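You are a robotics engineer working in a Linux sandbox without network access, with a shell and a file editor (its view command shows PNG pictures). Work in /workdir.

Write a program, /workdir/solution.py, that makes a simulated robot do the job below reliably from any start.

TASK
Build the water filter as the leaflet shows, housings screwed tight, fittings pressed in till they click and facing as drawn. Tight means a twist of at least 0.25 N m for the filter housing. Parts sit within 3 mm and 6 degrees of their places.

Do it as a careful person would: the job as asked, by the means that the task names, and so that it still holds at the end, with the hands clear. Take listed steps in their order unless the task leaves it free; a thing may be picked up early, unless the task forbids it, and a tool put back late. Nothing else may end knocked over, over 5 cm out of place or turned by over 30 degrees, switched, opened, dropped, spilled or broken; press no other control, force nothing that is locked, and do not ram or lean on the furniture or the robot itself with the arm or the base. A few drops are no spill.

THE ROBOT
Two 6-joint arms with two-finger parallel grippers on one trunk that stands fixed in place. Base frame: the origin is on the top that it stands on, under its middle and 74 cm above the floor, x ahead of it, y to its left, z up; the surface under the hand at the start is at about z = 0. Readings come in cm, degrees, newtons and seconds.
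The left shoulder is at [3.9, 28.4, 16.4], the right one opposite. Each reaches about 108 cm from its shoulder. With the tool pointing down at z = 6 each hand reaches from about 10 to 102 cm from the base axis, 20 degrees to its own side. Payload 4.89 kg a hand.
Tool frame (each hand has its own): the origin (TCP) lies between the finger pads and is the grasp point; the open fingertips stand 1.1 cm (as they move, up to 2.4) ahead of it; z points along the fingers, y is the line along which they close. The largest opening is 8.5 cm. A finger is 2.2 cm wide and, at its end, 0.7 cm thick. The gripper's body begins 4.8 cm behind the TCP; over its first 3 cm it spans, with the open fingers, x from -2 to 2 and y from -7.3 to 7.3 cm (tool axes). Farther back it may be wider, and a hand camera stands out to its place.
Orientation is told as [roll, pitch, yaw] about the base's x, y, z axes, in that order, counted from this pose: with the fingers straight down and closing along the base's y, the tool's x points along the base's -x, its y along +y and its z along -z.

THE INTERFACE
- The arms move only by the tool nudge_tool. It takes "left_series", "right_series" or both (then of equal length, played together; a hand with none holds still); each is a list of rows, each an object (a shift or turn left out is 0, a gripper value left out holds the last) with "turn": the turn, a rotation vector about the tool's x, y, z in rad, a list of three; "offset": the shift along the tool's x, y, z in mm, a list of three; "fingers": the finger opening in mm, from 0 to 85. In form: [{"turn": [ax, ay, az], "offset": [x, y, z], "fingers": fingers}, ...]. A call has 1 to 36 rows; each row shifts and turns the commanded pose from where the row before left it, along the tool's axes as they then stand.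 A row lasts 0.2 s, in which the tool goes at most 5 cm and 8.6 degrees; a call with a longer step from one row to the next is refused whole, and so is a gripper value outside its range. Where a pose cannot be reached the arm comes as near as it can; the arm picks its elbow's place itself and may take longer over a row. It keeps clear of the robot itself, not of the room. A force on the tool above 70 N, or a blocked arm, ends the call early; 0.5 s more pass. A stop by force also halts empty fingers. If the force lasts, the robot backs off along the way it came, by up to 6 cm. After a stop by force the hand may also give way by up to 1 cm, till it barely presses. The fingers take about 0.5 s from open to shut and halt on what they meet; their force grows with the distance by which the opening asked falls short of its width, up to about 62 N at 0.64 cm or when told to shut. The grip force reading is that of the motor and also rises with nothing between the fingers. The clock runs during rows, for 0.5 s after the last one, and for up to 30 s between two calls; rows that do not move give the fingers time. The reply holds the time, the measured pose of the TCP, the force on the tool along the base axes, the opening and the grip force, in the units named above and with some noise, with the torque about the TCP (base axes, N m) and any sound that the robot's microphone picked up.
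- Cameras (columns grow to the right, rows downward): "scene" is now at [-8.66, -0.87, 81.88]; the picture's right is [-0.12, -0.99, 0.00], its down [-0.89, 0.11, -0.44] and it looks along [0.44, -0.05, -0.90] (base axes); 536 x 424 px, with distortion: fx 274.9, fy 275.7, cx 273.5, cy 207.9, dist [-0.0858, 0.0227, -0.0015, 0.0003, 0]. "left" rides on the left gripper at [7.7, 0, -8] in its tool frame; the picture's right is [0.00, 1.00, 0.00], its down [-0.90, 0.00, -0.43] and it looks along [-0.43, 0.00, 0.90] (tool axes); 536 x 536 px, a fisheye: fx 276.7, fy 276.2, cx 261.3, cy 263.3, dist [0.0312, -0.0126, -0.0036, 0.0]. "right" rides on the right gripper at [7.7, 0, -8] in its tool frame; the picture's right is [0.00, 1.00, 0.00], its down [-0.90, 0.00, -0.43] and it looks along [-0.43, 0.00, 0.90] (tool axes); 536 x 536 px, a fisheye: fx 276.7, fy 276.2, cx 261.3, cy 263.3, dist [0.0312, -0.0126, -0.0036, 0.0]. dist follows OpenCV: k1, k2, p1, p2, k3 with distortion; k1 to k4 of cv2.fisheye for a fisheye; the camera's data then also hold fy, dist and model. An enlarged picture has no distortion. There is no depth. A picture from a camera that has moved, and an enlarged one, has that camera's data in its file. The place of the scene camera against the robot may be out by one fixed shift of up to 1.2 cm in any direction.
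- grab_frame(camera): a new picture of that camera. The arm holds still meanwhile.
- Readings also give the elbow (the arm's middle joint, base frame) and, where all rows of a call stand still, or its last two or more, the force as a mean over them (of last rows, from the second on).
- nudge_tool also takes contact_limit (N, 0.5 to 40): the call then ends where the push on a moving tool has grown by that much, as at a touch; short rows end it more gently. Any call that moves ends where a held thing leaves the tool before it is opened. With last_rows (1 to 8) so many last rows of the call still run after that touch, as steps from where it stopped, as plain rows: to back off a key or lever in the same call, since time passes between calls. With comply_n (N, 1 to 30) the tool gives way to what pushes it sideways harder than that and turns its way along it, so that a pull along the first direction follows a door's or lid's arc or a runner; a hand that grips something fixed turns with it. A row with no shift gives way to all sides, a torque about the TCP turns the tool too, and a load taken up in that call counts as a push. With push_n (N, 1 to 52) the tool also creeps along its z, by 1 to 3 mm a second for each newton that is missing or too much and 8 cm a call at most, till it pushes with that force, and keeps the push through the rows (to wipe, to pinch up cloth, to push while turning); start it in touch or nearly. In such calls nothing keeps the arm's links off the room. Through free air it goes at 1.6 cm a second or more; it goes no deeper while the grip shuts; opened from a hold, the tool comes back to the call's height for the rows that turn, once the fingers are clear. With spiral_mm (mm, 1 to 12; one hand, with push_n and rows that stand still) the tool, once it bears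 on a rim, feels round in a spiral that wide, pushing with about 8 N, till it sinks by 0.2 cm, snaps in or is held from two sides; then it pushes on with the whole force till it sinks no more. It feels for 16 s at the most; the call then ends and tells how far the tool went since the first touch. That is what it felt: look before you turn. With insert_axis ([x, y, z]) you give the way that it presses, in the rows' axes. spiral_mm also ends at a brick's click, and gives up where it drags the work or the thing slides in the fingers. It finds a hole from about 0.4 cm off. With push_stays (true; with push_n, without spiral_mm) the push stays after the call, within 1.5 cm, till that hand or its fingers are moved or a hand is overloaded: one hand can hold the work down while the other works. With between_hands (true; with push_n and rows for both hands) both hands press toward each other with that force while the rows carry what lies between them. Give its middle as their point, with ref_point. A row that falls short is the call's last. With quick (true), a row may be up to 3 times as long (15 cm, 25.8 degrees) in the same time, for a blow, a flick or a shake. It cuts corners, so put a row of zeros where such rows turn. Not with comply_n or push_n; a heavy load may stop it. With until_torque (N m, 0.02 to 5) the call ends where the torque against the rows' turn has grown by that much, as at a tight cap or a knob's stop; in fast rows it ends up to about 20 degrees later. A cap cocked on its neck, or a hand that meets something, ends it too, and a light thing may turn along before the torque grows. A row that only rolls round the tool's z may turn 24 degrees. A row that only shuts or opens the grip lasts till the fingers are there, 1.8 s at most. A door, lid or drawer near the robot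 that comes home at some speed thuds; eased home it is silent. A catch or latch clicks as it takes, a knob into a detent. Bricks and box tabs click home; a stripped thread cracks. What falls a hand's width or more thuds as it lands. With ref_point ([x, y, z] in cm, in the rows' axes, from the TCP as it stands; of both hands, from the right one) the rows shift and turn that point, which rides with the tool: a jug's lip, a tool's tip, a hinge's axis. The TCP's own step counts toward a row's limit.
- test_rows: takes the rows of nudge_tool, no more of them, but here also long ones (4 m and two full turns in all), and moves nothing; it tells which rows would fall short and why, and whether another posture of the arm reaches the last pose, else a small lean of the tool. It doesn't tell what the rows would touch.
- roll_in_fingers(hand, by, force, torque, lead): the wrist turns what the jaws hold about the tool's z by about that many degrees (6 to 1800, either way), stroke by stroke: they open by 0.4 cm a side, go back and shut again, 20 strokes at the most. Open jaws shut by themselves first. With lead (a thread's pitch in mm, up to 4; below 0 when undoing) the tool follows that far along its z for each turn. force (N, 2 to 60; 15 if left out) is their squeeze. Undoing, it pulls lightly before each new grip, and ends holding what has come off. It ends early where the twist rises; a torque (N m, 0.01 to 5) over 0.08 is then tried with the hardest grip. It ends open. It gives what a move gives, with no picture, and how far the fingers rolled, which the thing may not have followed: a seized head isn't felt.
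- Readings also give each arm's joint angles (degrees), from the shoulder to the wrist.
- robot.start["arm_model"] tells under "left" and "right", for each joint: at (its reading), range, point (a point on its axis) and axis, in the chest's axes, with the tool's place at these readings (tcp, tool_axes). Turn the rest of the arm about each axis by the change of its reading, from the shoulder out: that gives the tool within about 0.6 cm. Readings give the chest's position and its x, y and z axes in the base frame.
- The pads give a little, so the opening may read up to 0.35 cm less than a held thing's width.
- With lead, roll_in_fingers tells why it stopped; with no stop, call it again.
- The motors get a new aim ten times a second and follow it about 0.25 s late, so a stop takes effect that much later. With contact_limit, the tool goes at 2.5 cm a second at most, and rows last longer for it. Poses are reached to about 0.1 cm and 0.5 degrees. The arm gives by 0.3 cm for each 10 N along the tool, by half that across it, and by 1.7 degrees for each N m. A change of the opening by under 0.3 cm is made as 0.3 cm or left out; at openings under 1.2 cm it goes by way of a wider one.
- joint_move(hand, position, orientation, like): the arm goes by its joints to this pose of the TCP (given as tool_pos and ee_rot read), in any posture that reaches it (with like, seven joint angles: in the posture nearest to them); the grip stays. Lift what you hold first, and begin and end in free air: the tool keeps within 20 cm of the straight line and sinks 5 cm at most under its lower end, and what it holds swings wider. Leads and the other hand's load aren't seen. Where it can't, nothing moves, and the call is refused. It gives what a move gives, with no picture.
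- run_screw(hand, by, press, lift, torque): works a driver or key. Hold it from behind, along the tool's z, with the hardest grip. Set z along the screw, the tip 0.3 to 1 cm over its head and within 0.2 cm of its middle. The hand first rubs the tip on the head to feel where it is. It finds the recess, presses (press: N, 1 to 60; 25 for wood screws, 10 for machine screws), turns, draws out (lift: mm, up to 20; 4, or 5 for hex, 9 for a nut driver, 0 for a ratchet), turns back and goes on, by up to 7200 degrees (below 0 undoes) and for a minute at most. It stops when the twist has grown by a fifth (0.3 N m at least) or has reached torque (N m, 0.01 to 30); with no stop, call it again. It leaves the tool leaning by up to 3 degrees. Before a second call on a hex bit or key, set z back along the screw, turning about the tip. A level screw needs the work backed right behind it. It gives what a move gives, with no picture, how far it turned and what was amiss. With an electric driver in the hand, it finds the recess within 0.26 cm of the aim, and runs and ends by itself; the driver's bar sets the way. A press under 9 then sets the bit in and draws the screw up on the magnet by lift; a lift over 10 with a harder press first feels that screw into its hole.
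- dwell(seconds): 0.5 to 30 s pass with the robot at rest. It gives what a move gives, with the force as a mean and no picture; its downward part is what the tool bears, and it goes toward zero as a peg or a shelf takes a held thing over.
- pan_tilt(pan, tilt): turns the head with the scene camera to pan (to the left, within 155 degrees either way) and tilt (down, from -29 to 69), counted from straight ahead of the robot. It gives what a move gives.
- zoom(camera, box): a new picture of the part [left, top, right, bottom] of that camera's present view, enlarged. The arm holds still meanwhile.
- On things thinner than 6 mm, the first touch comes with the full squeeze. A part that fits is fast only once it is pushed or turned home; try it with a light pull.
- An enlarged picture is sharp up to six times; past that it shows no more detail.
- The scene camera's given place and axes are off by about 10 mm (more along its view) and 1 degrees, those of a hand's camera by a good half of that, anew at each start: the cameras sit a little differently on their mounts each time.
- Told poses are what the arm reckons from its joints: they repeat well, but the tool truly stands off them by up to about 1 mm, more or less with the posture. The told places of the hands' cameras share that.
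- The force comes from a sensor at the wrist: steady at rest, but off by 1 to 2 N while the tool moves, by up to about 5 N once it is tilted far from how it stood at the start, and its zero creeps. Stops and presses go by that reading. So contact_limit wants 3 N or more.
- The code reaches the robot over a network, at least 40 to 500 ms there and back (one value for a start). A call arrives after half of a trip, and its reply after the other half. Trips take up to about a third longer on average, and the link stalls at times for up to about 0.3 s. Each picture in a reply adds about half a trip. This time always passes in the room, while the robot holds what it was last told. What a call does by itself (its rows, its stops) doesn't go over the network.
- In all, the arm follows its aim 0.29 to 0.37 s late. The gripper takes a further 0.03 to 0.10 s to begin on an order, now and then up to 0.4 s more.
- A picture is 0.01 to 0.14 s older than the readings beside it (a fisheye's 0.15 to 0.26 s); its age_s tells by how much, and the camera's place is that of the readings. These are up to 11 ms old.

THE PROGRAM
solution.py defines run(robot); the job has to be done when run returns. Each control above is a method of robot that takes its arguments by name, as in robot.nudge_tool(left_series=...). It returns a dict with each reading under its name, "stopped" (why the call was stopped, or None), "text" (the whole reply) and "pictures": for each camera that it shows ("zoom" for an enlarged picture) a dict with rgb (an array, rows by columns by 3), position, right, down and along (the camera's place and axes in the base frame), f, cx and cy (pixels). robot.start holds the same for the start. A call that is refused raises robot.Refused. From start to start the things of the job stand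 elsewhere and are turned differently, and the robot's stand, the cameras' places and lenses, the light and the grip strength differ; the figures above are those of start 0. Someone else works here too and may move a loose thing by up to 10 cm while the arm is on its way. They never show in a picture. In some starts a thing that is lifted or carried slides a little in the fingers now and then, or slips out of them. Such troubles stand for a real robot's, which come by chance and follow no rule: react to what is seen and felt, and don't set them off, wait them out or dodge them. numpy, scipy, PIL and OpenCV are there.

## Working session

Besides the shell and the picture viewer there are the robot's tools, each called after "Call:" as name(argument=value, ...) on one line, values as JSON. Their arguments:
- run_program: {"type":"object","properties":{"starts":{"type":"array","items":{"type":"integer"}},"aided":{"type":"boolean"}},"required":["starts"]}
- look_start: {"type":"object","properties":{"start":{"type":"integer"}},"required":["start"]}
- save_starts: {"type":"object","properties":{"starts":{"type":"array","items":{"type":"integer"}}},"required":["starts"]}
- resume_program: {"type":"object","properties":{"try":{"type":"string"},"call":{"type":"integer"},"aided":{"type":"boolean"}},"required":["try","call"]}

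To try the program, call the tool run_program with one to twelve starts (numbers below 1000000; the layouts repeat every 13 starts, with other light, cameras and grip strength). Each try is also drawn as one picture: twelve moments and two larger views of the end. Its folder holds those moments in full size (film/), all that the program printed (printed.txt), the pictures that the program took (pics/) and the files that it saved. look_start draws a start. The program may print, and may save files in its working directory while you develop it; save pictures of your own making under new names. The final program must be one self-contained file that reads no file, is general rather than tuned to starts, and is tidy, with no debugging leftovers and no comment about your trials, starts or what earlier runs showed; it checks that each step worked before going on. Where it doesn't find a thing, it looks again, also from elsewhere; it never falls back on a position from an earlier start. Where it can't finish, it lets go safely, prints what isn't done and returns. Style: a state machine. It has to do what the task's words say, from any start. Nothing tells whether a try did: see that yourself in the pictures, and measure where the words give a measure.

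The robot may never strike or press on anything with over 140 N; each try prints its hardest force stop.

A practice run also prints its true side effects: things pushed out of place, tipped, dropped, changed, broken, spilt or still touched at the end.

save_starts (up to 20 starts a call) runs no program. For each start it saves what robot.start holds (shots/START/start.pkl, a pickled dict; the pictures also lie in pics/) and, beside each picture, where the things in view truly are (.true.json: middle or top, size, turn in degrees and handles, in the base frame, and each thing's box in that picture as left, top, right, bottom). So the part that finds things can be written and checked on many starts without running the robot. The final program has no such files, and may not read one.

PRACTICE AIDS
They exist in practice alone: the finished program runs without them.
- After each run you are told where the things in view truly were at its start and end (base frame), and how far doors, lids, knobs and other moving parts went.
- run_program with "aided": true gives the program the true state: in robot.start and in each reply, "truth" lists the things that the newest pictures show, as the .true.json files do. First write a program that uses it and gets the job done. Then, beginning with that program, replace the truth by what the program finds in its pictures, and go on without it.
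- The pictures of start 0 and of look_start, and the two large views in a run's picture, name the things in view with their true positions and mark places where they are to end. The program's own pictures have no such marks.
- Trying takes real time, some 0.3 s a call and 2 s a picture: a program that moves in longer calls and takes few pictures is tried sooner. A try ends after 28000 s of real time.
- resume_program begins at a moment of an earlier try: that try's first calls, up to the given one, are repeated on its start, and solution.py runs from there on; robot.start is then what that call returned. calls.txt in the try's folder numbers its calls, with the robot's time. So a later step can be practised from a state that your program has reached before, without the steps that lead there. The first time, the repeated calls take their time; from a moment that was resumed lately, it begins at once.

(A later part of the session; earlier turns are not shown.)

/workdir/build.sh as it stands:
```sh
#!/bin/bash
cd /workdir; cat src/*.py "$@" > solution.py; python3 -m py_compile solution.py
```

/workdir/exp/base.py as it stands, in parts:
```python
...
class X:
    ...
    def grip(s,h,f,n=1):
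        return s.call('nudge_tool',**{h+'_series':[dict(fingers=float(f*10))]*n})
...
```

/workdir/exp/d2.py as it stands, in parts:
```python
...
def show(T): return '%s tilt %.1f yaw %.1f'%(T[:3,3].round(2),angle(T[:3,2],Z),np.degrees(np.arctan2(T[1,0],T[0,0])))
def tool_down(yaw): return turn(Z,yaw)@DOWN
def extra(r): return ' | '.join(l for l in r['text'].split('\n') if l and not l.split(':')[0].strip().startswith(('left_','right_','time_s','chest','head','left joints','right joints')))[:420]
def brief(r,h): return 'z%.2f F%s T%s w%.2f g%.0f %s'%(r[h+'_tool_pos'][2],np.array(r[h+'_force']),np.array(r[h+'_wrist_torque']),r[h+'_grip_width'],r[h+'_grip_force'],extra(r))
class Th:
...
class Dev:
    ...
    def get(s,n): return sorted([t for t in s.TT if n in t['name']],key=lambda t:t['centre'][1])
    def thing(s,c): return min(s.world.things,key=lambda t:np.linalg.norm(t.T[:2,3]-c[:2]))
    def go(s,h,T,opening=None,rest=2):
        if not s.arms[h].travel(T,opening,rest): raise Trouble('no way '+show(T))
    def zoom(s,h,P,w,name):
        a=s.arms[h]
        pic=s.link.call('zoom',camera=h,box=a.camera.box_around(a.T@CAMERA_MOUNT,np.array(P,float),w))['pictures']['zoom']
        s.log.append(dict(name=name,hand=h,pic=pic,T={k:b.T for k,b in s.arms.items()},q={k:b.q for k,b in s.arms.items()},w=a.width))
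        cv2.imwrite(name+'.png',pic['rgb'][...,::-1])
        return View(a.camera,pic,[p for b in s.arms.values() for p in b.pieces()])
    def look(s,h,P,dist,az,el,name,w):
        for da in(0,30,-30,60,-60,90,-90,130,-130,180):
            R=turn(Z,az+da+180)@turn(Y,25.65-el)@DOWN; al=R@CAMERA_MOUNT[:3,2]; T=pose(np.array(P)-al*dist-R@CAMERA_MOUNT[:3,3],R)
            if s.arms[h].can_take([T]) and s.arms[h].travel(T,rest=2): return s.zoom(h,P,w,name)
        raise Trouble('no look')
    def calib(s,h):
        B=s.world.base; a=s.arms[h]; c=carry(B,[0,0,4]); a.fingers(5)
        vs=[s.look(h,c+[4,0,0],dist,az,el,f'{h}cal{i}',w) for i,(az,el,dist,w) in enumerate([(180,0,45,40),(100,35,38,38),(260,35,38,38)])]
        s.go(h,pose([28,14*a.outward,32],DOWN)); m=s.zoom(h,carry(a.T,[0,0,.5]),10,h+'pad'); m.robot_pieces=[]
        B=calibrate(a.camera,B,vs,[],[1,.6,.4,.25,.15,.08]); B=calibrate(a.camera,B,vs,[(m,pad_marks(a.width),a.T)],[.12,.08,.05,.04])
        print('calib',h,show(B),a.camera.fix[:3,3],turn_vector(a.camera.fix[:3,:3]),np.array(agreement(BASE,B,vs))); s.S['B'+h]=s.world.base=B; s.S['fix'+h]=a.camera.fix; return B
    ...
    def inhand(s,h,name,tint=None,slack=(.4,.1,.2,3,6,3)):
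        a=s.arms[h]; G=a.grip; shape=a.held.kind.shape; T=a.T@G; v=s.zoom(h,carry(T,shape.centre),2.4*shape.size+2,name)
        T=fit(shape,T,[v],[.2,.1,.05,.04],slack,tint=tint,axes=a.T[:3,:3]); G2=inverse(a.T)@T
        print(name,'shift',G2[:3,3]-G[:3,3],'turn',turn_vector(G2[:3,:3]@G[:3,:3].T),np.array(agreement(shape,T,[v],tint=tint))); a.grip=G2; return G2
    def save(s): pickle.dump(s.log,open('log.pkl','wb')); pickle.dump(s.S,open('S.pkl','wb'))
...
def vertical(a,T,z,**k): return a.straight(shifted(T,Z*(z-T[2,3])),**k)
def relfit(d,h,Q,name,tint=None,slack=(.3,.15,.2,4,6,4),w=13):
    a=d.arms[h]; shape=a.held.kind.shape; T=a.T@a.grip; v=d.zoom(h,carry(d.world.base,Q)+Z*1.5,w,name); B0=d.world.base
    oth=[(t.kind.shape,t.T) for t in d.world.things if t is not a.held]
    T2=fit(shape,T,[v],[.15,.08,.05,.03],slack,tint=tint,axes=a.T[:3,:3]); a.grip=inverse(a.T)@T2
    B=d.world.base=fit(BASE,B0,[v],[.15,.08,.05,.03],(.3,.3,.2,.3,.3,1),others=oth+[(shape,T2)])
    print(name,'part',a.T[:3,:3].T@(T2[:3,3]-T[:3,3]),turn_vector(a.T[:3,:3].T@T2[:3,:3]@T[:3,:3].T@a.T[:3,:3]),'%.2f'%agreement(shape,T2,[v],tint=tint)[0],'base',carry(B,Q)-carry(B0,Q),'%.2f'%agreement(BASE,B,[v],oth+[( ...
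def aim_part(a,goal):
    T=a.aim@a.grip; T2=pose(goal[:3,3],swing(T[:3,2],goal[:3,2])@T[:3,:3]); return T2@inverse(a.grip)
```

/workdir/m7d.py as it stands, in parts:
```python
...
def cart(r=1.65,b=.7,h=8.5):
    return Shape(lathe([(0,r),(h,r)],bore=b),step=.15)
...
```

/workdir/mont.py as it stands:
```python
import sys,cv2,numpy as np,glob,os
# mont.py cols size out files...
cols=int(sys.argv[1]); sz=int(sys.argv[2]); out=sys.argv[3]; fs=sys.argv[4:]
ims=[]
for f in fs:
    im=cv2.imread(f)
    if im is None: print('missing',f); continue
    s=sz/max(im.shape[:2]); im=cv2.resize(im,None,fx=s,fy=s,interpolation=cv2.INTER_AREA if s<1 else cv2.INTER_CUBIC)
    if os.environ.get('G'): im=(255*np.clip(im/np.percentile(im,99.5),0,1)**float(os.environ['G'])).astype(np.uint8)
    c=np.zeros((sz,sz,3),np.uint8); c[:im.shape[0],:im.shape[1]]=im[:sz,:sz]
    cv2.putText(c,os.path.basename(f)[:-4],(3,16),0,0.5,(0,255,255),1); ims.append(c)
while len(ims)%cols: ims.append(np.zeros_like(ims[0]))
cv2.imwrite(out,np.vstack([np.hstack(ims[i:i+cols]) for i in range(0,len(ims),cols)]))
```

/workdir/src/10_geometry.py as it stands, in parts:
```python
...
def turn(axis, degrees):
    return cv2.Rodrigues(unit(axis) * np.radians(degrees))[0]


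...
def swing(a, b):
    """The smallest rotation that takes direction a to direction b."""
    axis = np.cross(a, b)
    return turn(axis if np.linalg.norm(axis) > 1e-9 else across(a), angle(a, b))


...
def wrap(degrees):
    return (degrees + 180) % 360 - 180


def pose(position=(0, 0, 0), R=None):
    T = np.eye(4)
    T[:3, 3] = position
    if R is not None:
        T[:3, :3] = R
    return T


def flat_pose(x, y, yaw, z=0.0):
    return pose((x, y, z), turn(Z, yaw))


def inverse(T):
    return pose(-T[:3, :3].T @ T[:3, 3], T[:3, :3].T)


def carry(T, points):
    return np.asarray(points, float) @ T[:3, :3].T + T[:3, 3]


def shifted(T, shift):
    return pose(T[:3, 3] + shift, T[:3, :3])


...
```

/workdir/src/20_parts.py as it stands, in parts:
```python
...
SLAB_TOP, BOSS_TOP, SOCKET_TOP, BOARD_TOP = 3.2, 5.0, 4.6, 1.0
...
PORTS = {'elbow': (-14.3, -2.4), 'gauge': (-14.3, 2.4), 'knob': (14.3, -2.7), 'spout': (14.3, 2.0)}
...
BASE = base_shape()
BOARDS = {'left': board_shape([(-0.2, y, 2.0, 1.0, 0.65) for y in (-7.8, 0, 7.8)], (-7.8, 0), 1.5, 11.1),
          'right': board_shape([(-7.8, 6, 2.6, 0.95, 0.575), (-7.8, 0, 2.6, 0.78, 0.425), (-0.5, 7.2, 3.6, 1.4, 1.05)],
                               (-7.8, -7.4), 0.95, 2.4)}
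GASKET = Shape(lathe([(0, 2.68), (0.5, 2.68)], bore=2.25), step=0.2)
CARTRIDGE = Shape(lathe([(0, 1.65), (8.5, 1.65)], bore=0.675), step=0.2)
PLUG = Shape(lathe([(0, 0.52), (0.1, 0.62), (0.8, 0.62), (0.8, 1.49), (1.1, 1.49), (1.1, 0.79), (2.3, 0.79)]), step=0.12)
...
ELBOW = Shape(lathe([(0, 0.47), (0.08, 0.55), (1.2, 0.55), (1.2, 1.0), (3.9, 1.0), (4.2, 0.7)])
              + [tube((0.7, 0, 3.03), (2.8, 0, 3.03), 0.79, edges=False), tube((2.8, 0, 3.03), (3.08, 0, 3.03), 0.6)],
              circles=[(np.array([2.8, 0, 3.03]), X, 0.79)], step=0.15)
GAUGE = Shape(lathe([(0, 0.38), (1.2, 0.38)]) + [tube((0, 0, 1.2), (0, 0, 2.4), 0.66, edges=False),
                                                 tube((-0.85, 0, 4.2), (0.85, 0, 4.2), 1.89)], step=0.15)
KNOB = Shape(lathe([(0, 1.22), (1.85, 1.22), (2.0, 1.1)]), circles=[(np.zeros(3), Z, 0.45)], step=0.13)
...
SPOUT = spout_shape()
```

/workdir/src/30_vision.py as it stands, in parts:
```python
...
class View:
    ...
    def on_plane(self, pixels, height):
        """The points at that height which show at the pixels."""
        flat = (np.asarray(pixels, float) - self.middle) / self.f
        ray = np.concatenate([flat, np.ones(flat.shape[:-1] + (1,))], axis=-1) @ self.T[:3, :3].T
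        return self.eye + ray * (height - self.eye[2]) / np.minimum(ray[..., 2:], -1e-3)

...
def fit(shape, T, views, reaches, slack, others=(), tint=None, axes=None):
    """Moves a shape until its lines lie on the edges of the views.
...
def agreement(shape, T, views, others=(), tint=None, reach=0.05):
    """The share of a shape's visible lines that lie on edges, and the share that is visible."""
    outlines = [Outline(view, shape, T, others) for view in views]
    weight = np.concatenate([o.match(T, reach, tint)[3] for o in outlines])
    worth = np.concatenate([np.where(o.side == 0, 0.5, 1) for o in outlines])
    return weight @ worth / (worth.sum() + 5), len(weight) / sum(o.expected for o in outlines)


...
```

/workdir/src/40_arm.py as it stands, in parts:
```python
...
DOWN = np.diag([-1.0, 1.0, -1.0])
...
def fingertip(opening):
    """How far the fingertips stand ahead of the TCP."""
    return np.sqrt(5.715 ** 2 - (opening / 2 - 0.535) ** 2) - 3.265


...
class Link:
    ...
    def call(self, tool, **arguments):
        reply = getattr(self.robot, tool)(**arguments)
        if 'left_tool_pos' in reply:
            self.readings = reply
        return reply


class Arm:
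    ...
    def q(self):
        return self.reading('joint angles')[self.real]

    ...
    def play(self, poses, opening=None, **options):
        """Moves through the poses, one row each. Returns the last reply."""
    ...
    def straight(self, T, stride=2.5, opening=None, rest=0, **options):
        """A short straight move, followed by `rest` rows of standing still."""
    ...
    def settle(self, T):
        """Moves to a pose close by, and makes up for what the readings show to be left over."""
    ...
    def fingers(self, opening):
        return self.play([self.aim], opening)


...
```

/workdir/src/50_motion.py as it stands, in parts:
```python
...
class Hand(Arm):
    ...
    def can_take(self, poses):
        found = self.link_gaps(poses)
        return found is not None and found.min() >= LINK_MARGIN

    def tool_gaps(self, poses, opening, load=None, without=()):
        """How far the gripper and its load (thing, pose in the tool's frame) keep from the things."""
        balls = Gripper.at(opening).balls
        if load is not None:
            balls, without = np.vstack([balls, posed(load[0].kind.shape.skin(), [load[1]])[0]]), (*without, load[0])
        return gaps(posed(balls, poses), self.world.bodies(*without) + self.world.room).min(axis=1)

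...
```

```bash
cd /workdir && cat > exp/h1.py <<'EOF'
def top_pick(d,h,th,z,opening,ask,name,tint=None,yaws=range(-180,180,15),pref=40,slack=(.5,.5,.01,.3,.3,.1)):
    a=d.arms[h]; T=th.T; shape=th.kind.shape; C=[]
    for yaw in yaws:
        P=pose(T[:3,3]+Z*z,tool_down(yaw)); ps=[P,shifted(P,Z*2),shifted(P,Z*4)]
        if a.can_take(ps): C.append((min(a.tool_gaps(ps,opening,without=[th]).min(),.8)-abs(wrap(yaw-pref))*1e-4,yaw))
    sc,yaw=max(C); R=tool_down(yaw); print(name,'yaw',yaw,'gap %.2f'%sc)
    up=max(shape.centre[2]*2-z+fingertip(opening)+1,2)
    d.go(h,pose(T[:3,3]+Z*(z+up),R),opening)
    v=d.zoom(h,carry(T,shape.centre),2.4*shape.size+3,name+'p'); T=th.T=fit(shape,T,[v],[.25,.12,.06,.03],slack,tint=tint); print(show(T),'%.2f'%agreement(shape,T,[v],tint=tint)[0])
    P=pose(T[:3,3]+Z*z,R); a.straight(shifted(P,Z*.3),contact_limit=8); a.settle(P); print(' close',brief(a.fingers(ask),h)[:150]); a.held=th; a.grip=inverse(a.T)@T
    print(' lift',brief(vertical(a,P,P[2,3]+3,rest=2),h)[:150]); d.inhand(h,name+'h',tint); return P
def profile(a,step,n,limit,ref=0):
    for k in range(n):
        r=a.straight(shifted(a.aim,-Z*step),rest=2); F=np.array(r[a.side+'_force']); print('  aim %.2f z %.2f F%s w%.2f %s'%(a.aim[2,3]-ref,a.T[2,3]-ref,F.round(1),a.width,extra(r)))
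        if F[2]>limit or r['stopped']: break
EOF
cat > exp/e11.py <<'EOF'
def run(robot):
    d=Dev(robot,0,'/workdir/runs/016_start0/S.pkl'); h='left'; a=d.arms[h]
    d.world.base=B=d.S['Bleft']; R=tool_down(40)
    for i,x in ((2,8.5),(1,0),(0,-8.5)):
        Q=np.array([x,0,BOSS_TOP]); P=pose(carry(B,Q),R); d.go(h,shifted(P,Z*4),4.8)
        v=d.zoom(h,carry(B,Q),11,f'a{i}'); B=fit(BASE,B,[v],[.1,.05,.03],(.3,.3,.2,.3,.3,1),others=[(GASKET,B@pose([x,0,4.6]))]); P=pose(carry(B,Q),R)
        a.settle(shifted(P,Z*2.6)); ref=fingertip(4.8)
        if i==2: profile(a,.2,12,40,ref)
        elif i==1: r=vertical(a,P,3.0+ref,stride=.5,contact_limit=35); print('cl35 tip %.2f'%(a.T[2,3]-ref),brief(r,h))
        else: t=a.link.readings['time_s']; r=a.play([a.aim]*3,push_n=35); print('push tip %.2f'%(a.T[2,3]-ref),r['time_s']-t,brief(r,h))
        vertical(a,a.aim,10,rest=2); v=d.zoom(h,carry(B,Q),9,f'v{i}')
        T=fit(GASKET,B@pose([x,0,3.4]),[v],[.2,.12,.08,.05,.03,.03],(.3,.3,1,15,15,.1),tint=(1,-1,0),others=[(BASE,B)]); print('ring',show(inverse(B)@T))
    d.world.base=B
    for n,x in (('white',-8.5),('black',0)):
        th=d.thing(d.get(n)[0]['centre']); th.T[2,3]=1.0
        top_pick(d,h,th,8.3,5.5,2.8,n); Q=np.array([x,0,BOSS_TOP]); R=tool_down(40)
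        d.go(h,pose(carry(d.world.base,Q)+Z*1-R@a.grip[:3,3],R)); relfit(d,h,Q,n+'r',w=16)
        g=lambda z: aim_part(a,pose(carry(d.world.base,Q+Z*z)))
        a.settle(g(.3)); r=a.straight(g(-1.6),stride=.3,contact_limit=8); profile(a,.1,7,15,(a.T[:3,:3]@-a.grip[:3,3])[2])
        a.fingers(5); a.held=None; th.T=d.world.base@pose([x,0,3.2]); vertical(a,a.aim,17)
    for k,(n,x) in enumerate((('white',-8.5),('black',0))):
        th=d.thing([t for t in d.get('plug') if t['centre'][2]>2][k]['centre']) if k==0 else d.thing([36.7,24.6]); cart=d.thing(carry(d.world.base,[x,0,0]))
        top_pick(d,h,th,1.3+fingertip(1.6),3.2,1.0,'plug%d'%k,(-1,0,1)); R=tool_down(40); Q=np.array([0,0,8.5])
        d.go(h,pose(carry(cart.T,Q)+Z*1.5-R@a.grip[:3,3],R))
        v=d.zoom(h,carry(cart.T,Q),9,'plugr%d'%k); T0=cart.T; cart.T=fit(CARTRIDGE,cart.T,[v],[.15,.08,.05,.03],(.2,.2,.01,.3,.3,.1),others=[(PLUG,a.T@a.grip)]); print('cart moved',cart.T[:3,3]-T0[:3,3])
        g=lambda z: aim_part(a,pose(carry(cart.T,Q+Z*z)+X*.1*k))
        a.settle(g(.2)); profile(a,.15,14,28,(a.T[:3,:3]@-a.grip[:3,3])[2]+11.7)
        a.fingers(3); a.held=None; th.T=cart.T@pose([0,0,7.7]); vertical(a,a.aim,19,rest=1); d.zoom(h,carry(cart.T,Q),9,'plugu%d'%k)
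    d.go(h,pose([40,42,40],DOWN))
    h='right'; a=d.arms[h]; d.world.base=d.S['Bright']; d.go(h,pose([40,-25,35],DOWN),8.5)
    th=d.thing([44.8,-27.1]); th.T[2,3]=1.0
    top_pick(d,h,th,9.0,7.2,4.5,'hous',pref=0); Q=np.array([-8.5,0,BOSS_TOP]); R=tool_down(0)
    d.go(h,pose(carry(d.world.base,Q)+Z*9.5-R@a.grip[:3,3],R)); d.zoom(h,carry(d.world.base,Q+Z*8),24,'hr0')
    g=lambda z: aim_part(a,pose(carry(d.world.base,Q+Z*z)))
    a.settle(g(9)); r=a.straight(g(.8),stride=1,contact_limit=6); print(brief(r,h)); relfit(d,h,Q,'hr1',w=16); a.settle(g(.3))
    profile(a,.15,14,8,(a.T[:3,:3]@-a.grip[:3,3])[2]); d.zoom(h,carry(d.world.base,Q),12,'hr2')
    d.S['grip']=a.grip; d.S['B']=d.world.base; d.save()
EOF
./build.sh exp/d2.py exp/h1.py exp/e11.py
```

```text
(no output)
```

Call:
resume_program(try="runs/016_start0", call=81, aided=true)

```text
start 0: the program ran to its end; ended at 380 s after 184 calls; force stops 0; side effects: filter housing is still touched; picture: runs/017_start0/film.png
truly, at the start (base frame, cm): water filter base middle [28.4, -3.1, 2.5], turned 160.0 degrees; red gasket middle [29.2, 36.3, 2.1], turned -90.0 degrees; white filter cartridge middle [44.5, 31.3, 5.3], turned 170.0 degrees; blue cartridge plug middle [50.1, 38.8, 1.4], turned 22.0 degrees; red gasket middle [29.2, 28.5, 2.1], turned -90.0 degrees; black filter cartridge middle [35.3, 30.7, 5.3], turned -177.0 degrees; blue cartridge plug middle [36.7, 24.6, 2.2], turned -139.0 degrees; red gasket middle [29.2, 20.7, 2.1], turned -90.0 degrees; green filter cartridge middle [39.7, 36.6, 5.3], turned 101.0 degrees; blue cartridge plug middle [39.3, 18.1, 2.2], turned -30.0 degrees; spout collar middle [29.2, -43.0, 2.3], turned -90.0 degrees; filter housing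 middle [44.8, -27.1, 6.0], turned -90.0 degrees; filter housing middle [44.8, -35.5, 6.0], turned -90.0 degrees; filter housing middle [46.2, -45.3, 3.7], turned 91.0 degrees; inlet elbow middle [35.5, -22.5, 1.4], turned 94.0 degrees; pressure gauge middle [31.1, -27.9, 1.9], turned 57.0 degrees
truly, at the end (base frame, cm): water filter base middle [28.4, -3.1, 2.5], turned 160.0 degrees; red gasket middle [20.5, -0.2, 3.5], turned -66.0 degrees; white filter cartridge middle [36.4, -6.0, 7.5], turned 163.0 degrees; blue cartridge plug middle [50.3, 38.8, 1.2], turned 17.0 degrees; red gasket middle [28.5, -3.1, 3.5], turned -96.0 degrees; black filter cartridge middle [28.5, -3.1, 7.5], turned 179.0 degrees; blue cartridge plug middle [28.5, -3.1, 12.1], turned -143.0 degrees; red gasket middle [36.5, -6.1, 3.7], turned -95.0 degrees; green filter cartridge middle [39.7, 36.5, 5.3], turned 101.0 degrees; blue cartridge plug middle [36.5, -6.0, 12.1], turned -36.0 degrees; spout collar middle [29.2, -43.0, 2.3], turned -90.0 degrees; filter housing middle [36.4, -6.0, 9.6], turned -90.0 degrees; filter housing middle [44.8, -35.5, 6.0], turned -90.0 degrees; filter housing middle [46.2, -45.3, 3.7], turned -90.0 degrees; inlet elbow middle [35.5, -22.5, 1.4], turned 94.0 degrees; pressure gauge middle [31.1, -27.9, 1.9], turned 57.0 degrees
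7
 close z4.85 F[-0.8 -0.2 -0.1] T[ 0.02 -0.13  0.  ] w1.55 g37 
 lift z7.90 F[-0.5 -0.3 -0.5] T[ 0.03 -0.07 -0.01] w1.55 g36 
plug0h shift [ 0.08 -0.01  0.04] turn [-0.05  0.44  0.  ] [0.82 0.49]
cart moved [-0.05  0.02  0.  ]
  aim 0.07 z 0.09 F[-0.5  0.  -0.1] w1.55 
  aim -0.08 z -0.11 F[-0.2 -0.1  0.5] w1.55 
  aim -0.23 z -0.22 F[-0.4  0.2  0.4] w1.55 
  aim -0.38 z -0.27 F[-0.8  0.3  3.6] w1.55 
  aim -0.53 z -0.35 F[-0.9  0.2  3.9] w1.55 
  aim -0.68 z -0.44 F[-0.7  0.5  5.7] w1.55 
  aim -0.83 z -0.52 F[ 0.1 -0.8  6.9] w1.55 
  aim -0.98 z -0.61 F[-0.7  0.7  7.6] w1.55 
  aim -1.13 z -0.68 F[ 0.2 -0.7 10.9] w1.55 
  aim -1.28 z -0.77 F[-1.4  1.4 13.3] w1.55 
  aim -1.43 z -0.78 F[-0.2 -0.5 14.8] w1.55 
  aim -1.58 z -0.78 F[-0.6  0.6 19. ] w1.55 
  aim -1.73 z -0.78 F[-0.7  0.3 21.4] w1.55 
  aim -1.88 z -0.79 F[-1.8  0.9 25.7] w1.55 
plug1 yaw 45 gap 0.80
[36.81 24.5   1.05] tilt 0.0 yaw -0.0 0.87
 close z4.82 F[-0.6  0.1  0.1] T[-0.02 -0.09  0.01] w1.55 g40 
 lift z7.78 F[-0.1 -0.3 -0.4] T[ 0.05 -0.02 -0.01] w1.55 g40 
plug1h shift [ 0.   -0.03  0.03] turn [-0.15  0.7  -0.01] [0.81 0.46]
cart moved [ 0.02 -0.    0.  ]
  aim 0.02 z 0.09 F[-0.5 -0.3 -0.1] w1.55 
  aim -0.13 z -0.11 F[-0.3 -0.3  0.6] w1.55 
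  aim -0.28 z -0.20 F[-0.4  0.   0.5] w1.55 
  aim -0.43 z -0.32 F[-0.4 -0.3  2. ] w1.55 
  aim -0.58 z -0.40 F[-1.  -0.9  4.1] w1.55 
  aim -0.73 z -0.53 F[-0.5 -0.4  4.4] w1.55 
  aim -0.88 z -0.62 F[-0.6 -0.1  5.9] w1.55 
  aim -1.03 z -0.76 F[-0.7  0.2  7.3] w1.55 
  aim -1.18 z -0.76 F[-1.2  0.9 10.3] w1.55 
  aim -1.33 z -0.77 F[-1.7  1.3 12.8] w1.55 
  aim -1.48 z -0.78 F[-2.5  0.2 17.3] w1.55 
  aim -1.63 z -0.78 F[-0.6  1.8 19.8] w1.55 
  aim -1.78 z -0.79 F[-1.6  1.3 24.3] w1.55 
  aim -1.93 z -0.79 F[-1.4  3.1 27.2] w1.55 
hous yaw 0 gap 0.80
[ 44.74 -27.09   1.  ] tilt 0.0 yaw -0.0 0.72
 close z10.05 F[-0.5  0.1  0.7] T[-0.02 -0.07  0.  ] w5.31 g60 
 lift z13.00 F[-0.2  0.2 -0.1] T[-0.04 -0.01 -0.01] w5.31 g61 
housh shift [ 0.03  0.06 -0.01] turn [-0.42  0.73  0.  ] [0.74 0.98]
z14.81 F[-0.4  0.2  0.1] T[-0.04 -0.04  0.02] w5.31 g61 
hr1 part [-0.01 -0.02 -0.03] [ 0.19  0.03 -0.  ] 0.77 base [ 0.04 -0.01 -0.01] 0.64 rel [-0.03  0.07  0.82]
  aim 5.12 z 5.14 F[0.1 0.  0.3] w5.31 
  aim 4.97 z 5.00 F[-0.2  0.4  0.3] w5.31 
  aim 4.82 z 4.85 F[ 0.  -0.2  0.2] w5.31 
  aim 4.67 z 4.64 F[-0.9 -0.8 -2.1] w5.31 
  aim 4.52 z 4.64 F[-1.3 -0.5  3. ] w5.31 
  aim 4.37 z 4.63 F[-1.8 -1.   5.8] w5.31 
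  aim 4.22 z 4.63 F[-3.  -1.8 10.5] w5.31
```

```bash
cd /workdir && head -50 runs/017_start0/printed.txt | cut -c1-260; cd runs/017_start0; G=0.7 python3 ../../mont.py 4 380 ../../v/a.png v0.png v1.png v2.png plugu0.png housp.png hr0.png hr1.png hr2.png; tail -2 calls.txt
```

```text
  aim 5.23 z 5.30 F[-0.4  0.7  2.6] w4.79 
  aim 5.03 z 5.11 F[-0.3  0.9  3.3] w4.79 
  aim 4.83 z 4.97 F[ 1.4 -1.6  3.7] w4.85 
  aim 4.63 z 4.87 F[-0.4  1.   4.9] w4.79 
  aim 4.43 z 4.72 F[-1.4  0.9  7.3] w4.85 
  aim 4.23 z 4.53 F[-0.8  1.2  7.7] w4.85 
  aim 4.03 z 4.29 F[-0.6 -0.4  7.6] w4.79 
  aim 3.83 z 4.07 F[0.6 0.7 7.9] w4.79 
  aim 3.63 z 3.97 F[-0.9 -1.   7.7] w4.79 
  aim 3.43 z 3.73 F[ 1.3 -1.6  7.9] w4.85 
  aim 3.23 z 3.71 F[ 1.7  2.  13.2] w4.85 
  aim 3.03 z 3.69 F[ 0.8  3.1 19.1] w4.88 
ring [8.47 0.02 3.38] tilt 0.9 yaw -0.0
cl35 tip 3.69 z5.83 F[ 0.   3.  17.4] T[ 0.12 -0.01 -0.01] w4.88 g5 
ring [0.02 0.02 3.34] tilt 1.2 yaw -0.0
push tip 3.93 1.5999999999999943 z6.07 F[-1.2  0.4  7.1] T[-0.05  0.    0.02] w4.79 g1 
ring [-8.54  0.05  3.52] tilt 0.5 yaw -0.0
white yaw 45 gap 0.80
[44.56 31.29  1.  ] tilt 0.0 yaw 0.0 0.89
 close z9.28 F[-0.4  0.3  0.2] T[-0.05 -0.06  0.  ] w3.33 g36 
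 lift z12.32 F[-0.3 -0.4 -0.7] T[ 0.05 -0.05 -0.01] w3.33 g36 
whiteh shift [ 0.06 -0.12 -0.06] turn [ 0.11  0.24 -0.  ] [0.85 0.89]
whiter part [-0.01 -0.04 -0.04] [ 0.14 -0.05 -0.  ] 0.84 base [0.03 0.01 0.01] 0.80 rel [ 0.14 -0.04  1.04]
  aim 3.32 z 3.31 F[-0.6 -0.1  0.2] w3.33 
  aim 3.22 z 3.27 F[-0.6  0.1  2.6] w3.33 
  aim 3.12 z 3.27 F[-0.9  0.2  3.4] w3.33 
  aim 3.02 z 3.27 F[-0.8  0.6  5.8] w3.33 
  aim 2.92 z 3.27 F[-1.3  1.2  7.8] w3.33 
  aim 2.82 z 3.27 F[-2.1  1.5 10.5] w3.33 
  aim 2.72 z 3.26 F[-1.1 -0.8 12.1] w3.33 
black yaw 45 gap 0.80
[35.36 30.7   1.  ] tilt 0.0 yaw 0.0 0.86
 close z9.20 F[-0.8  0.   0.2] T[-0.01 -0.11  0.01] w3.40 g37 
 lift z12.27 F[-0.3  0.  -1.1] T[ 0.   -0.04 -0.01] w3.40 g37 
blackh shift [ 0.09 -0.1  -0.02] turn [ 0.09 -0.14  0.  ] [0.9 0.9]
blackr part [ 0.04  0.02 -0.01] [-0.1  0.1 -0. ] 0.88 base [-0.04 -0.   -0.04] 0.80 rel [0.05 0.07 1.05]
  aim 3.27 z 3.29 F[-0.4 -0.5  1.4] w3.40 
  aim 3.17 z 3.28 F[-0.8 -0.3  3.3] w3.40 
  aim 3.07 z 3.28 F[-1.   0.1  5.9] w3.40 
  aim 2.97 z 3.28 F[-1.7  0.7  8.3] w3.40 
  aim 2.87 z 3.28 F[-2.2  1.3 10.7] w3.40 
  aim 2.77 z 3.27 F[-3.   1.5 13.4] w3.40 
  aim 2.67 z 3.27 F[-3.6 -0.5 15.4] w3.40 
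plug0 yaw 45 gap 0.80
[39.43 18.    1.05] tilt 0.0 yaw -0.0 0.87
 close z4.85 F[-0.8 -0.2 -0.1] T[ 0.02 -0.13  0.  ] w1.55 g37 
 lift z7.90 F[-0.5 -0.3 -0.5] T[ 0.03 -0.07 -0.01] w1.55 g36 
plug0h shift [ 0.08 -0.01  0.04] turn [-0.05  0.44  0.  ] [0.82 0.49]
cart moved [-0.05  0.02  0.  ]
  aim 0.07 z 0.09 F[-0.5  0.  -0.1] w1.55 
264 379.8 s nudge_tool
265 380.1 s zoom
```

View /workdir/v/a.png

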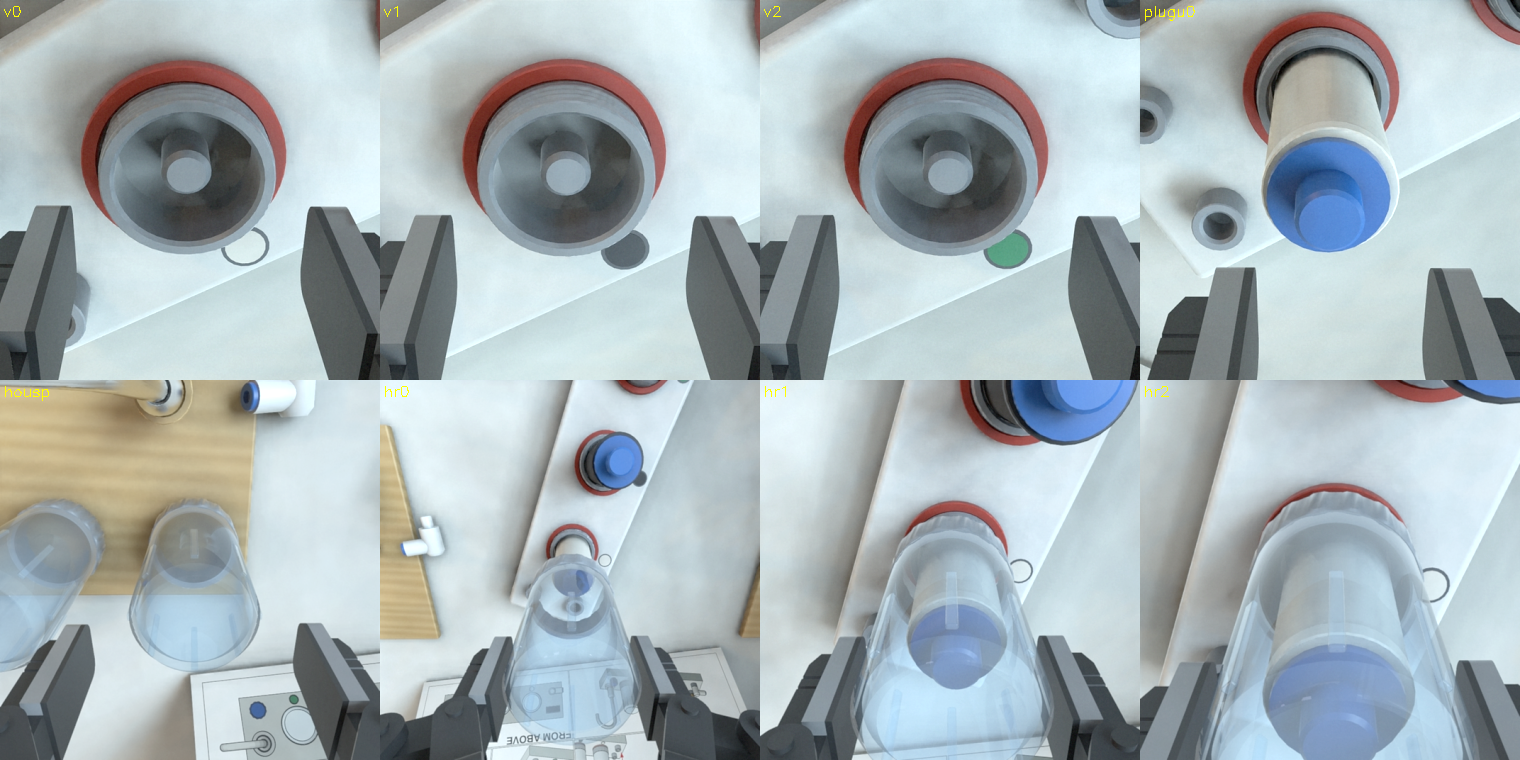

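```bash
cd /workdir
cat > exp/e12.py <<'EOF'
def run(robot):
    d=Dev(robot,0,'/workdir/runs/017_start0/S.pkl'); h='right'; a=d.arms[h]; G=d.S['grip']; B=d.S['B']
    print(a.limits[5],a.q)
    a.straight(shifted(a.T,Z*.1))
    z=lambda:(a.T@G)[2,3]
    def spin(deg,step,**k):
        n=int(np.ceil(abs(deg)/step)); t=a.link.readings['time_s']; q=a.q[5]
        r=a.play([a.aim@pose(R=turn(Z,deg*(i+1)/n)) for i in range(n)],**k); print('spin %.0f z %.2f dt %.1f'%(a.q[5]-q,z(),r['time_s']-t),brief(r,h)); return r
    spin(-100,20,push_n=5)
    for i in range(5): spin(80,20,push_n=5,until_torque=.5)
    for i in range(3):
        t=a.link.readings['time_s']
        r=a.link.call('roll_in_fingers',hand=h,by=720,force=30,torque=.5,lead=3); print('roll z %.2f dt %.1f'%(z(),r['time_s']-t),brief(r,h),[k for k in r if not k.startswith(('left','right'))])
        print([t for t in r.get('truth',[]) if 'hous' in t['name'] or 'base' in t['name']][:2])
EOF
./build.sh exp/d2.py exp/h1.py exp/e12.py
```

```text
(no output)
```

Call:
resume_program(try="runs/017_start0", call=265, aided=true)

```text
start 0: the program ran to its end; ended at 482 s after 10 calls; force stops 0; side effects: none; picture: runs/018_start0/film.png
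truly, at the start (base frame, cm): water filter base middle [28.4, -3.1, 2.5], turned 160.0 degrees; red gasket middle [29.2, 36.3, 2.1], turned -90.0 degrees; white filter cartridge middle [44.5, 31.3, 5.3], turned 170.0 degrees; blue cartridge plug middle [50.1, 38.8, 1.4], turned 22.0 degrees; red gasket middle [29.2, 28.5, 2.1], turned -90.0 degrees; black filter cartridge middle [35.3, 30.7, 5.3], turned -177.0 degrees; blue cartridge plug middle [36.7, 24.6, 2.2], turned -139.0 degrees; red gasket middle [29.2, 20.7, 2.1], turned -90.0 degrees; green filter cartridge middle [39.7, 36.6, 5.3], turned 101.0 degrees; blue cartridge plug middle [39.3, 18.1, 2.2], turned -30.0 degrees; spout collar middle [29.2, -43.0, 2.3], turned -90.0 degrees; filter housing middle [44.8, -27.1, 6.0], turned -90.0 degrees; filter housing middle [44.8, -35.5, 6.0], turned -90.0 degrees; filter housing middle [46.2, -45.3, 3.7], turned 91.0 degrees; inlet elbow middle [35.5, -22.5, 1.4], turned 94.0 degrees; pressure gauge middle [31.1, -27.9, 1.9], turned 57.0 degrees
truly, at the end (base frame, cm): water filter base middle [28.6, -2.8, 2.5], turned 156.0 degrees; red gasket middle [20.9, 0.7, 3.5], turned -70.0 degrees; white filter cartridge middle [36.4, -6.2, 7.5], turned 159.0 degrees; blue cartridge plug middle [50.3, 38.8, 1.2], turned 17.0 degrees; red gasket middle [28.7, -2.8, 3.5], turned -100.0 degrees; black filter cartridge middle [28.7, -2.7, 7.5], turned 174.0 degrees; blue cartridge plug middle [28.7, -2.8, 12.1], turned -148.0 degrees; red gasket middle [36.5, -6.2, 3.4], turned -101.0 degrees; green filter cartridge middle [39.7, 36.5, 5.3], turned 101.0 degrees; blue cartridge plug middle [36.5, -6.2, 12.1], turned -40.0 degrees; spout collar middle [29.2, -43.0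, 2.3], turned -90.0 degrees; filter housing middle [36.4, -6.2, 8.7], turned -102.0 degrees; filter housing middle [44.8, -35.5, 6.0], turned -90.0 degrees; filter housing middle [46.2, -45.3, 3.7], turned -90.0 degrees; inlet elbow middle [35.5, -22.5, 1.4], turned 94.0 degrees; pressure gauge middle [31.1, -27.9, 1.9], turned 57.0 degrees
[-175.  175.] [ 33.5   2.7 119.8 122.8  90.4  33.6]
spin -99 z 4.42 dt 2.0 z13.43 F[-2.5  0.3  2.9] T[-0.02 -0.04 -0.87] w5.31 g51 
spin 78 z 4.34 dt 1.7 z13.35 F[ 4.6 -1.5  3. ] T[0.12 0.39 0.03] w5.31 g51 
spin 80 z 4.31 dt 1.7 z13.32 F[ 2.2 -7.2  4.5] T[0.06 0.29 0.04] w5.31 g51 
spin 80 z 4.25 dt 1.8 z13.26 F[-2.6 -5.5  3. ] T[0.1  0.47 0.04] w5.31 g50 
spin 2 z 4.21 dt 1.1 z13.23 F[-2.2 -5.2  2.4] T[-0.02  0.48  0.05] w5.31 g50 right hand out of reach, approached as far as the arm can: row 1 (row 1: joint 6 at its end (1 is at the shoulder); short by 0.0 cm and 18.0 degrees)
spin 0 z 4.21 dt 1.2 z13.23 F[-2.4 -5.4  2.5] T[0.01 0.44 0.04] w5.31 g50 right hand out of reach, approached as far as the arm can: row 1 (row 1: joint 6 at its end (1 is at the shoulder); short by 0.0 cm and 20.0 degrees)
roll z 3.67 dt 62.4 z12.68 F[-0.2  0.1  0.5] T[-0.04 -0.03  0.  ] w6.63 g0 fingers rolled: 720.0 | strokes: 6 ['stopped', 'text', 'time_s', 'chest position', 'chest axes', 'head pan, tilt', 'fingers rolled', 'strokes', 'truth', 'pictures']
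[{'name': 'water filter base', 'centre': [28.1, -4.0, 2.5], 'size': [34.0, 9.6, 5.0], 'yaw': 165.0, 'tilt': 0, 'foot_top_z': [0.0, 5.0]}, {'name': 'filter housing', 'centre': [36.4, -6.1, 8.8], 'size': [5.3, 5.3, 10.0], 'yaw': 37.0, 'tilt': 0, 'foot_top_z': [3.8, 13.8]}]
roll z 3.68 dt 16.1 z12.69 F[-0.1  0.2  0.7] T[-0.04 -0.01  0.02] w6.73 g0 fingers rolled: 114.0 | strokes: 3 | stopped: the twist at the wrist rose to the torque asked for ['stopped', 'text', 'time_s', 'chest position', 'chest axes', 'head pan, tilt', 'fingers rolled', 'strokes', 'truth', 'pictures']
[{'name': 'water filter base', 'centre': [28.6, -2.7, 2.5], 'size': [34.0, 9.6, 5.0], 'yaw': 156.0, 'tilt': 0, 'foot_top_z': [0.0, 5.0]}, {'name': 'filter housing', 'centre': [36.4, -6.1, 8.7], 'size': [5.3, 5.3, 10.0], 'yaw': -101.0, 'tilt': 0, 'foot_top_z': [3.7, 13.7]}]
roll z 3.68 dt 12.2 z12.69 F[0.  0.2 0.6] T[-0.02  0.02  0.  ] w6.73 g0 fingers rolled: 0.0 | strokes: 2 | stopped: the twist at the wrist rose to the torque asked for ['stopped', 'text', 'time_s', 'chest position', 'chest axes', 'head pan, tilt', 'fingers rolled', 'strokes', 'truth', 'pictures']
[{'name': 'water filter base', 'centre': [28.6, -2.8, 2.5], 'size': [34.0, 9.6, 5.0], 'yaw': 156.0, 'tilt': 0, 'foot_top_z': [0.0, 5.0]}, {'name': 'filter housing', 'centre': [36.4, -6.2, 8.7], 'size': [5.3, 5.3, 10.0], 'yaw': -102.0, 'tilt': 0, 'foot_top_z': [3.7, 13.7]}]
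```

```bash
cd /workdir
cat > exp/e13.py <<'EOF'
def screw(robot):
    d=Dev(robot,0,'/workdir/runs/017_start0/S.pkl'); h='right'; a=d.arms[h]; G=d.S['grip']; B=d.S['B']
    a.straight(shifted(a.T,Z*.1))
    z=lambda:(a.T@G)[2,3]
    def spin(deg,step,rest=0,**k):
        n=int(np.ceil(abs(deg)/step)); t=a.link.readings['time_s']; q=a.q[5]; ps=[a.aim@pose(R=turn(Z,deg*(i+1)/n)) for i in range(n)]
        r=a.play(ps+ps[-1:]*rest,**k); print('spin %.0f z %.2f dt %.1f'%(a.q[5]-q,z(),r['time_s']-t),brief(r,h)[:190]); return r
    r=spin(165-a.q[5],22,push_n=6,until_torque=.15); axis=carry(B,[-8.5,0,0])
    for i in range(5):
        a.fingers(6.4); a.straight(pose([axis[0],axis[1],a.T[2,3]],swing(a.T[:3,2],-Z)@a.T[:3,:3])); spin(-165-a.q[5],23); print('   close',brief(a.fingers(4.8),h))
        r=spin(165-a.q[5],22,push_n=6,until_torque=.15)
        if r['stopped']: break
    a.fingers(6.4); a.straight(pose([axis[0],axis[1],a.T[2,3]],swing(a.T[:3,2],-Z)@a.T[:3,:3])); spin(-100-a.q[5],23); print('   close',brief(a.fingers(4.5),h))
    for i in range(14):
        r=spin(6,6,rest=2,push_n=15)
        if abs(r['right_wrist_torque'][2])>1.6: break
    d.zoom(h,axis+Z*4,20,'s')
def fittings(robot):
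    d=Dev(robot,11); h='right'; a=d.arms[h]; d.go('left',pose([40,42,40],DOWN)); B=d.calib(h)
    g=np.array(d.get('gauge')[0]['centre']); bc=np.r_[g[:2]+(7.8,0),0]
    v=d.look(h,bc+Z*2,42,180,0,'board',36); v2=d.look(h,bc+Z*6,42,130,25,'board2',36)
    Tb=fit(BOARDS['right'],pose(bc),[v,v2],[.5,.3,.15,.08],(1,1,.01,.1,.1,3)); print('board',show(Tb)); d.world.boards['right']=Tb
    c=[fit(SPOUT,Tb@flat_pose(-.5,7.2,y,1.3),[v,v2],[.6,.3,.15,.08],(.3,.3,.5,3,3,30)) for y in range(0,360,30)]; Ts=max(c,key=lambda T:agreement(SPOUT,T,[v,v2])[0]); print('spout',show(Ts),agreement(SPOUT,Ts,[v,v2]))
    sp=Th(SPOUT,Ts); d.world.things.append(sp)
    tn=v.tones; bl=cv2.GaussianBlur(tn[...,2]-tn[...,0],(0,0),7); iy,ix=np.unravel_index(bl.argmax(),bl.shape); p=v.on_plane([ix,iy],2.5); p[2]=1
    Tk=fit(KNOB,pose(p),[v,v2],[.4,.2,.1,.05],(1,1,.01,.1,.1,.1),tint=(-1,0,1)); print('knob',show(Tk),agreement(KNOB,Tk,[v,v2])); kn=Th(KNOB,Tk); d.world.things.append(kn)
    def put(name,th,port,zseat,zmouth,yaw,limit,n,tint=None):
        Q=np.array(PORTS[port]+(zmouth,)); B=d.world.base
        Rg=B[:3,:3]@turn(Z,yaw) if yaw is not None else tool_down(0)@a.grip[:3,:3]
        g=lambda z: pose(carry(d.world.base,Q+Z*z),Rg)@inverse(a.grip) if yaw is not None else aim_part(a,pose(carry(d.world.base,Q+Z*z)))
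        d.go(h,pose(carry(B,Q+Z*1.5),Rg)@inverse(a.grip)); relfit(d,h,Q,name+'r',tint,w=13); a.settle(g(.25))
        profile(a,.15,n,limit,a.T[2,3]-(a.T@a.grip)[2,3]+zseat); d.zoom(h,carry(d.world.base,Q),10,name+'t'); th.T=a.T@a.grip
    def off(name,th,w):
        a.fingers(w); a.held=None; vertical(a,a.aim,a.aim[2,3]+6,rest=1); d.zoom(h,th.T[:3,3]+Z*2,10,name+'u')
    for name,shape,port,yaw,zg,op in (('gauge',GAUGE,'gauge',-90,3.3+fingertip(1.7),3.4),('elbow',ELBOW,'elbow',180,2.0+fingertip(2),3.6)):
      try:
        t=d.get(name)[0]; th=d.thing(t['centre']); T=flat_pose(0,0,t['yaw']); th.T=shifted(T,np.array(t['centre'])-carry(T,shape.centre))
        o=90 if name=='gauge' else 0; ys=[y for y in (t['yaw']+o,t['yaw']+o+180) if a.can_take([pose(carry(B,PORTS[port]+(z,)),tool_down(y-t['yaw']+yaw+np.degrees(np.arctan2(B[1,0],B[0,0])))) for z in(8,12)])]
        top_pick(d,h,th,zg,op,0,name,yaws=ys,slack=(.5,.5,.2,3,3,8)); put(name,th,port,3.4,SOCKET_TOP,yaw,42,24)
        print(' pull',brief(a.straight(shifted(a.T,Z*.9),rest=3),h)); a.straight(shifted(a.aim,-Z*.2)); off(name,th,op)
      except Exception as e: print('TROUBLE',name,repr(e))
    try:
        top_pick(d,h,kn,.6+fingertip(2.4),4,0,'knob',(-1,0,1),pref=0); put('knob',kn,'knob',3.84,5.05,None,42,24,(-1,0,1)); off('knob',kn,3.6)
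    except Exception as e: print('TROUBLE',repr(e))
    try:
        th=d.thing(d.get('collar')[0]['centre']); th.T[2,3]=1.8
        top_pick(d,h,th,.2+fingertip(3.3),4.6,2.8,'collar',pref=0); put('collar',th,'spout',3.2,SOCKET_TOP,None,20,16); off('collar',th,4.2)
    except Exception as e: print('TROUBLE',repr(e))
    try:
        y=np.degrees(np.arctan2(Ts[1,0],Ts[0,0])); ys=[y+k for k in (0,180) if a.can_take([pose(carry(B,PORTS['spout']+(z,)),tool_down(k+np.degrees(np.arctan2(B[1,0],B[0,0])))) for z in(16,20)])]
        top_pick(d,h,sp,13.6,3,0,'spout',yaws=ys,slack=(.3,.3,.3,3,3,8)); put('spout',sp,'spout',3.4,SOCKET_TOP,0,42,24); off('spout',sp,3)
    except Exception as e: print('TROUBLE',repr(e))
    d.look(h,carry(B,[0,0,5]),42,200,30,'end',40); d.save()
def run(robot):
    (screw if robot.start['time_s']>5 else fittings)(robot)
EOF
./build.sh exp/d2.py exp/h1.py exp/e13.py
```

```text
(no output)
```

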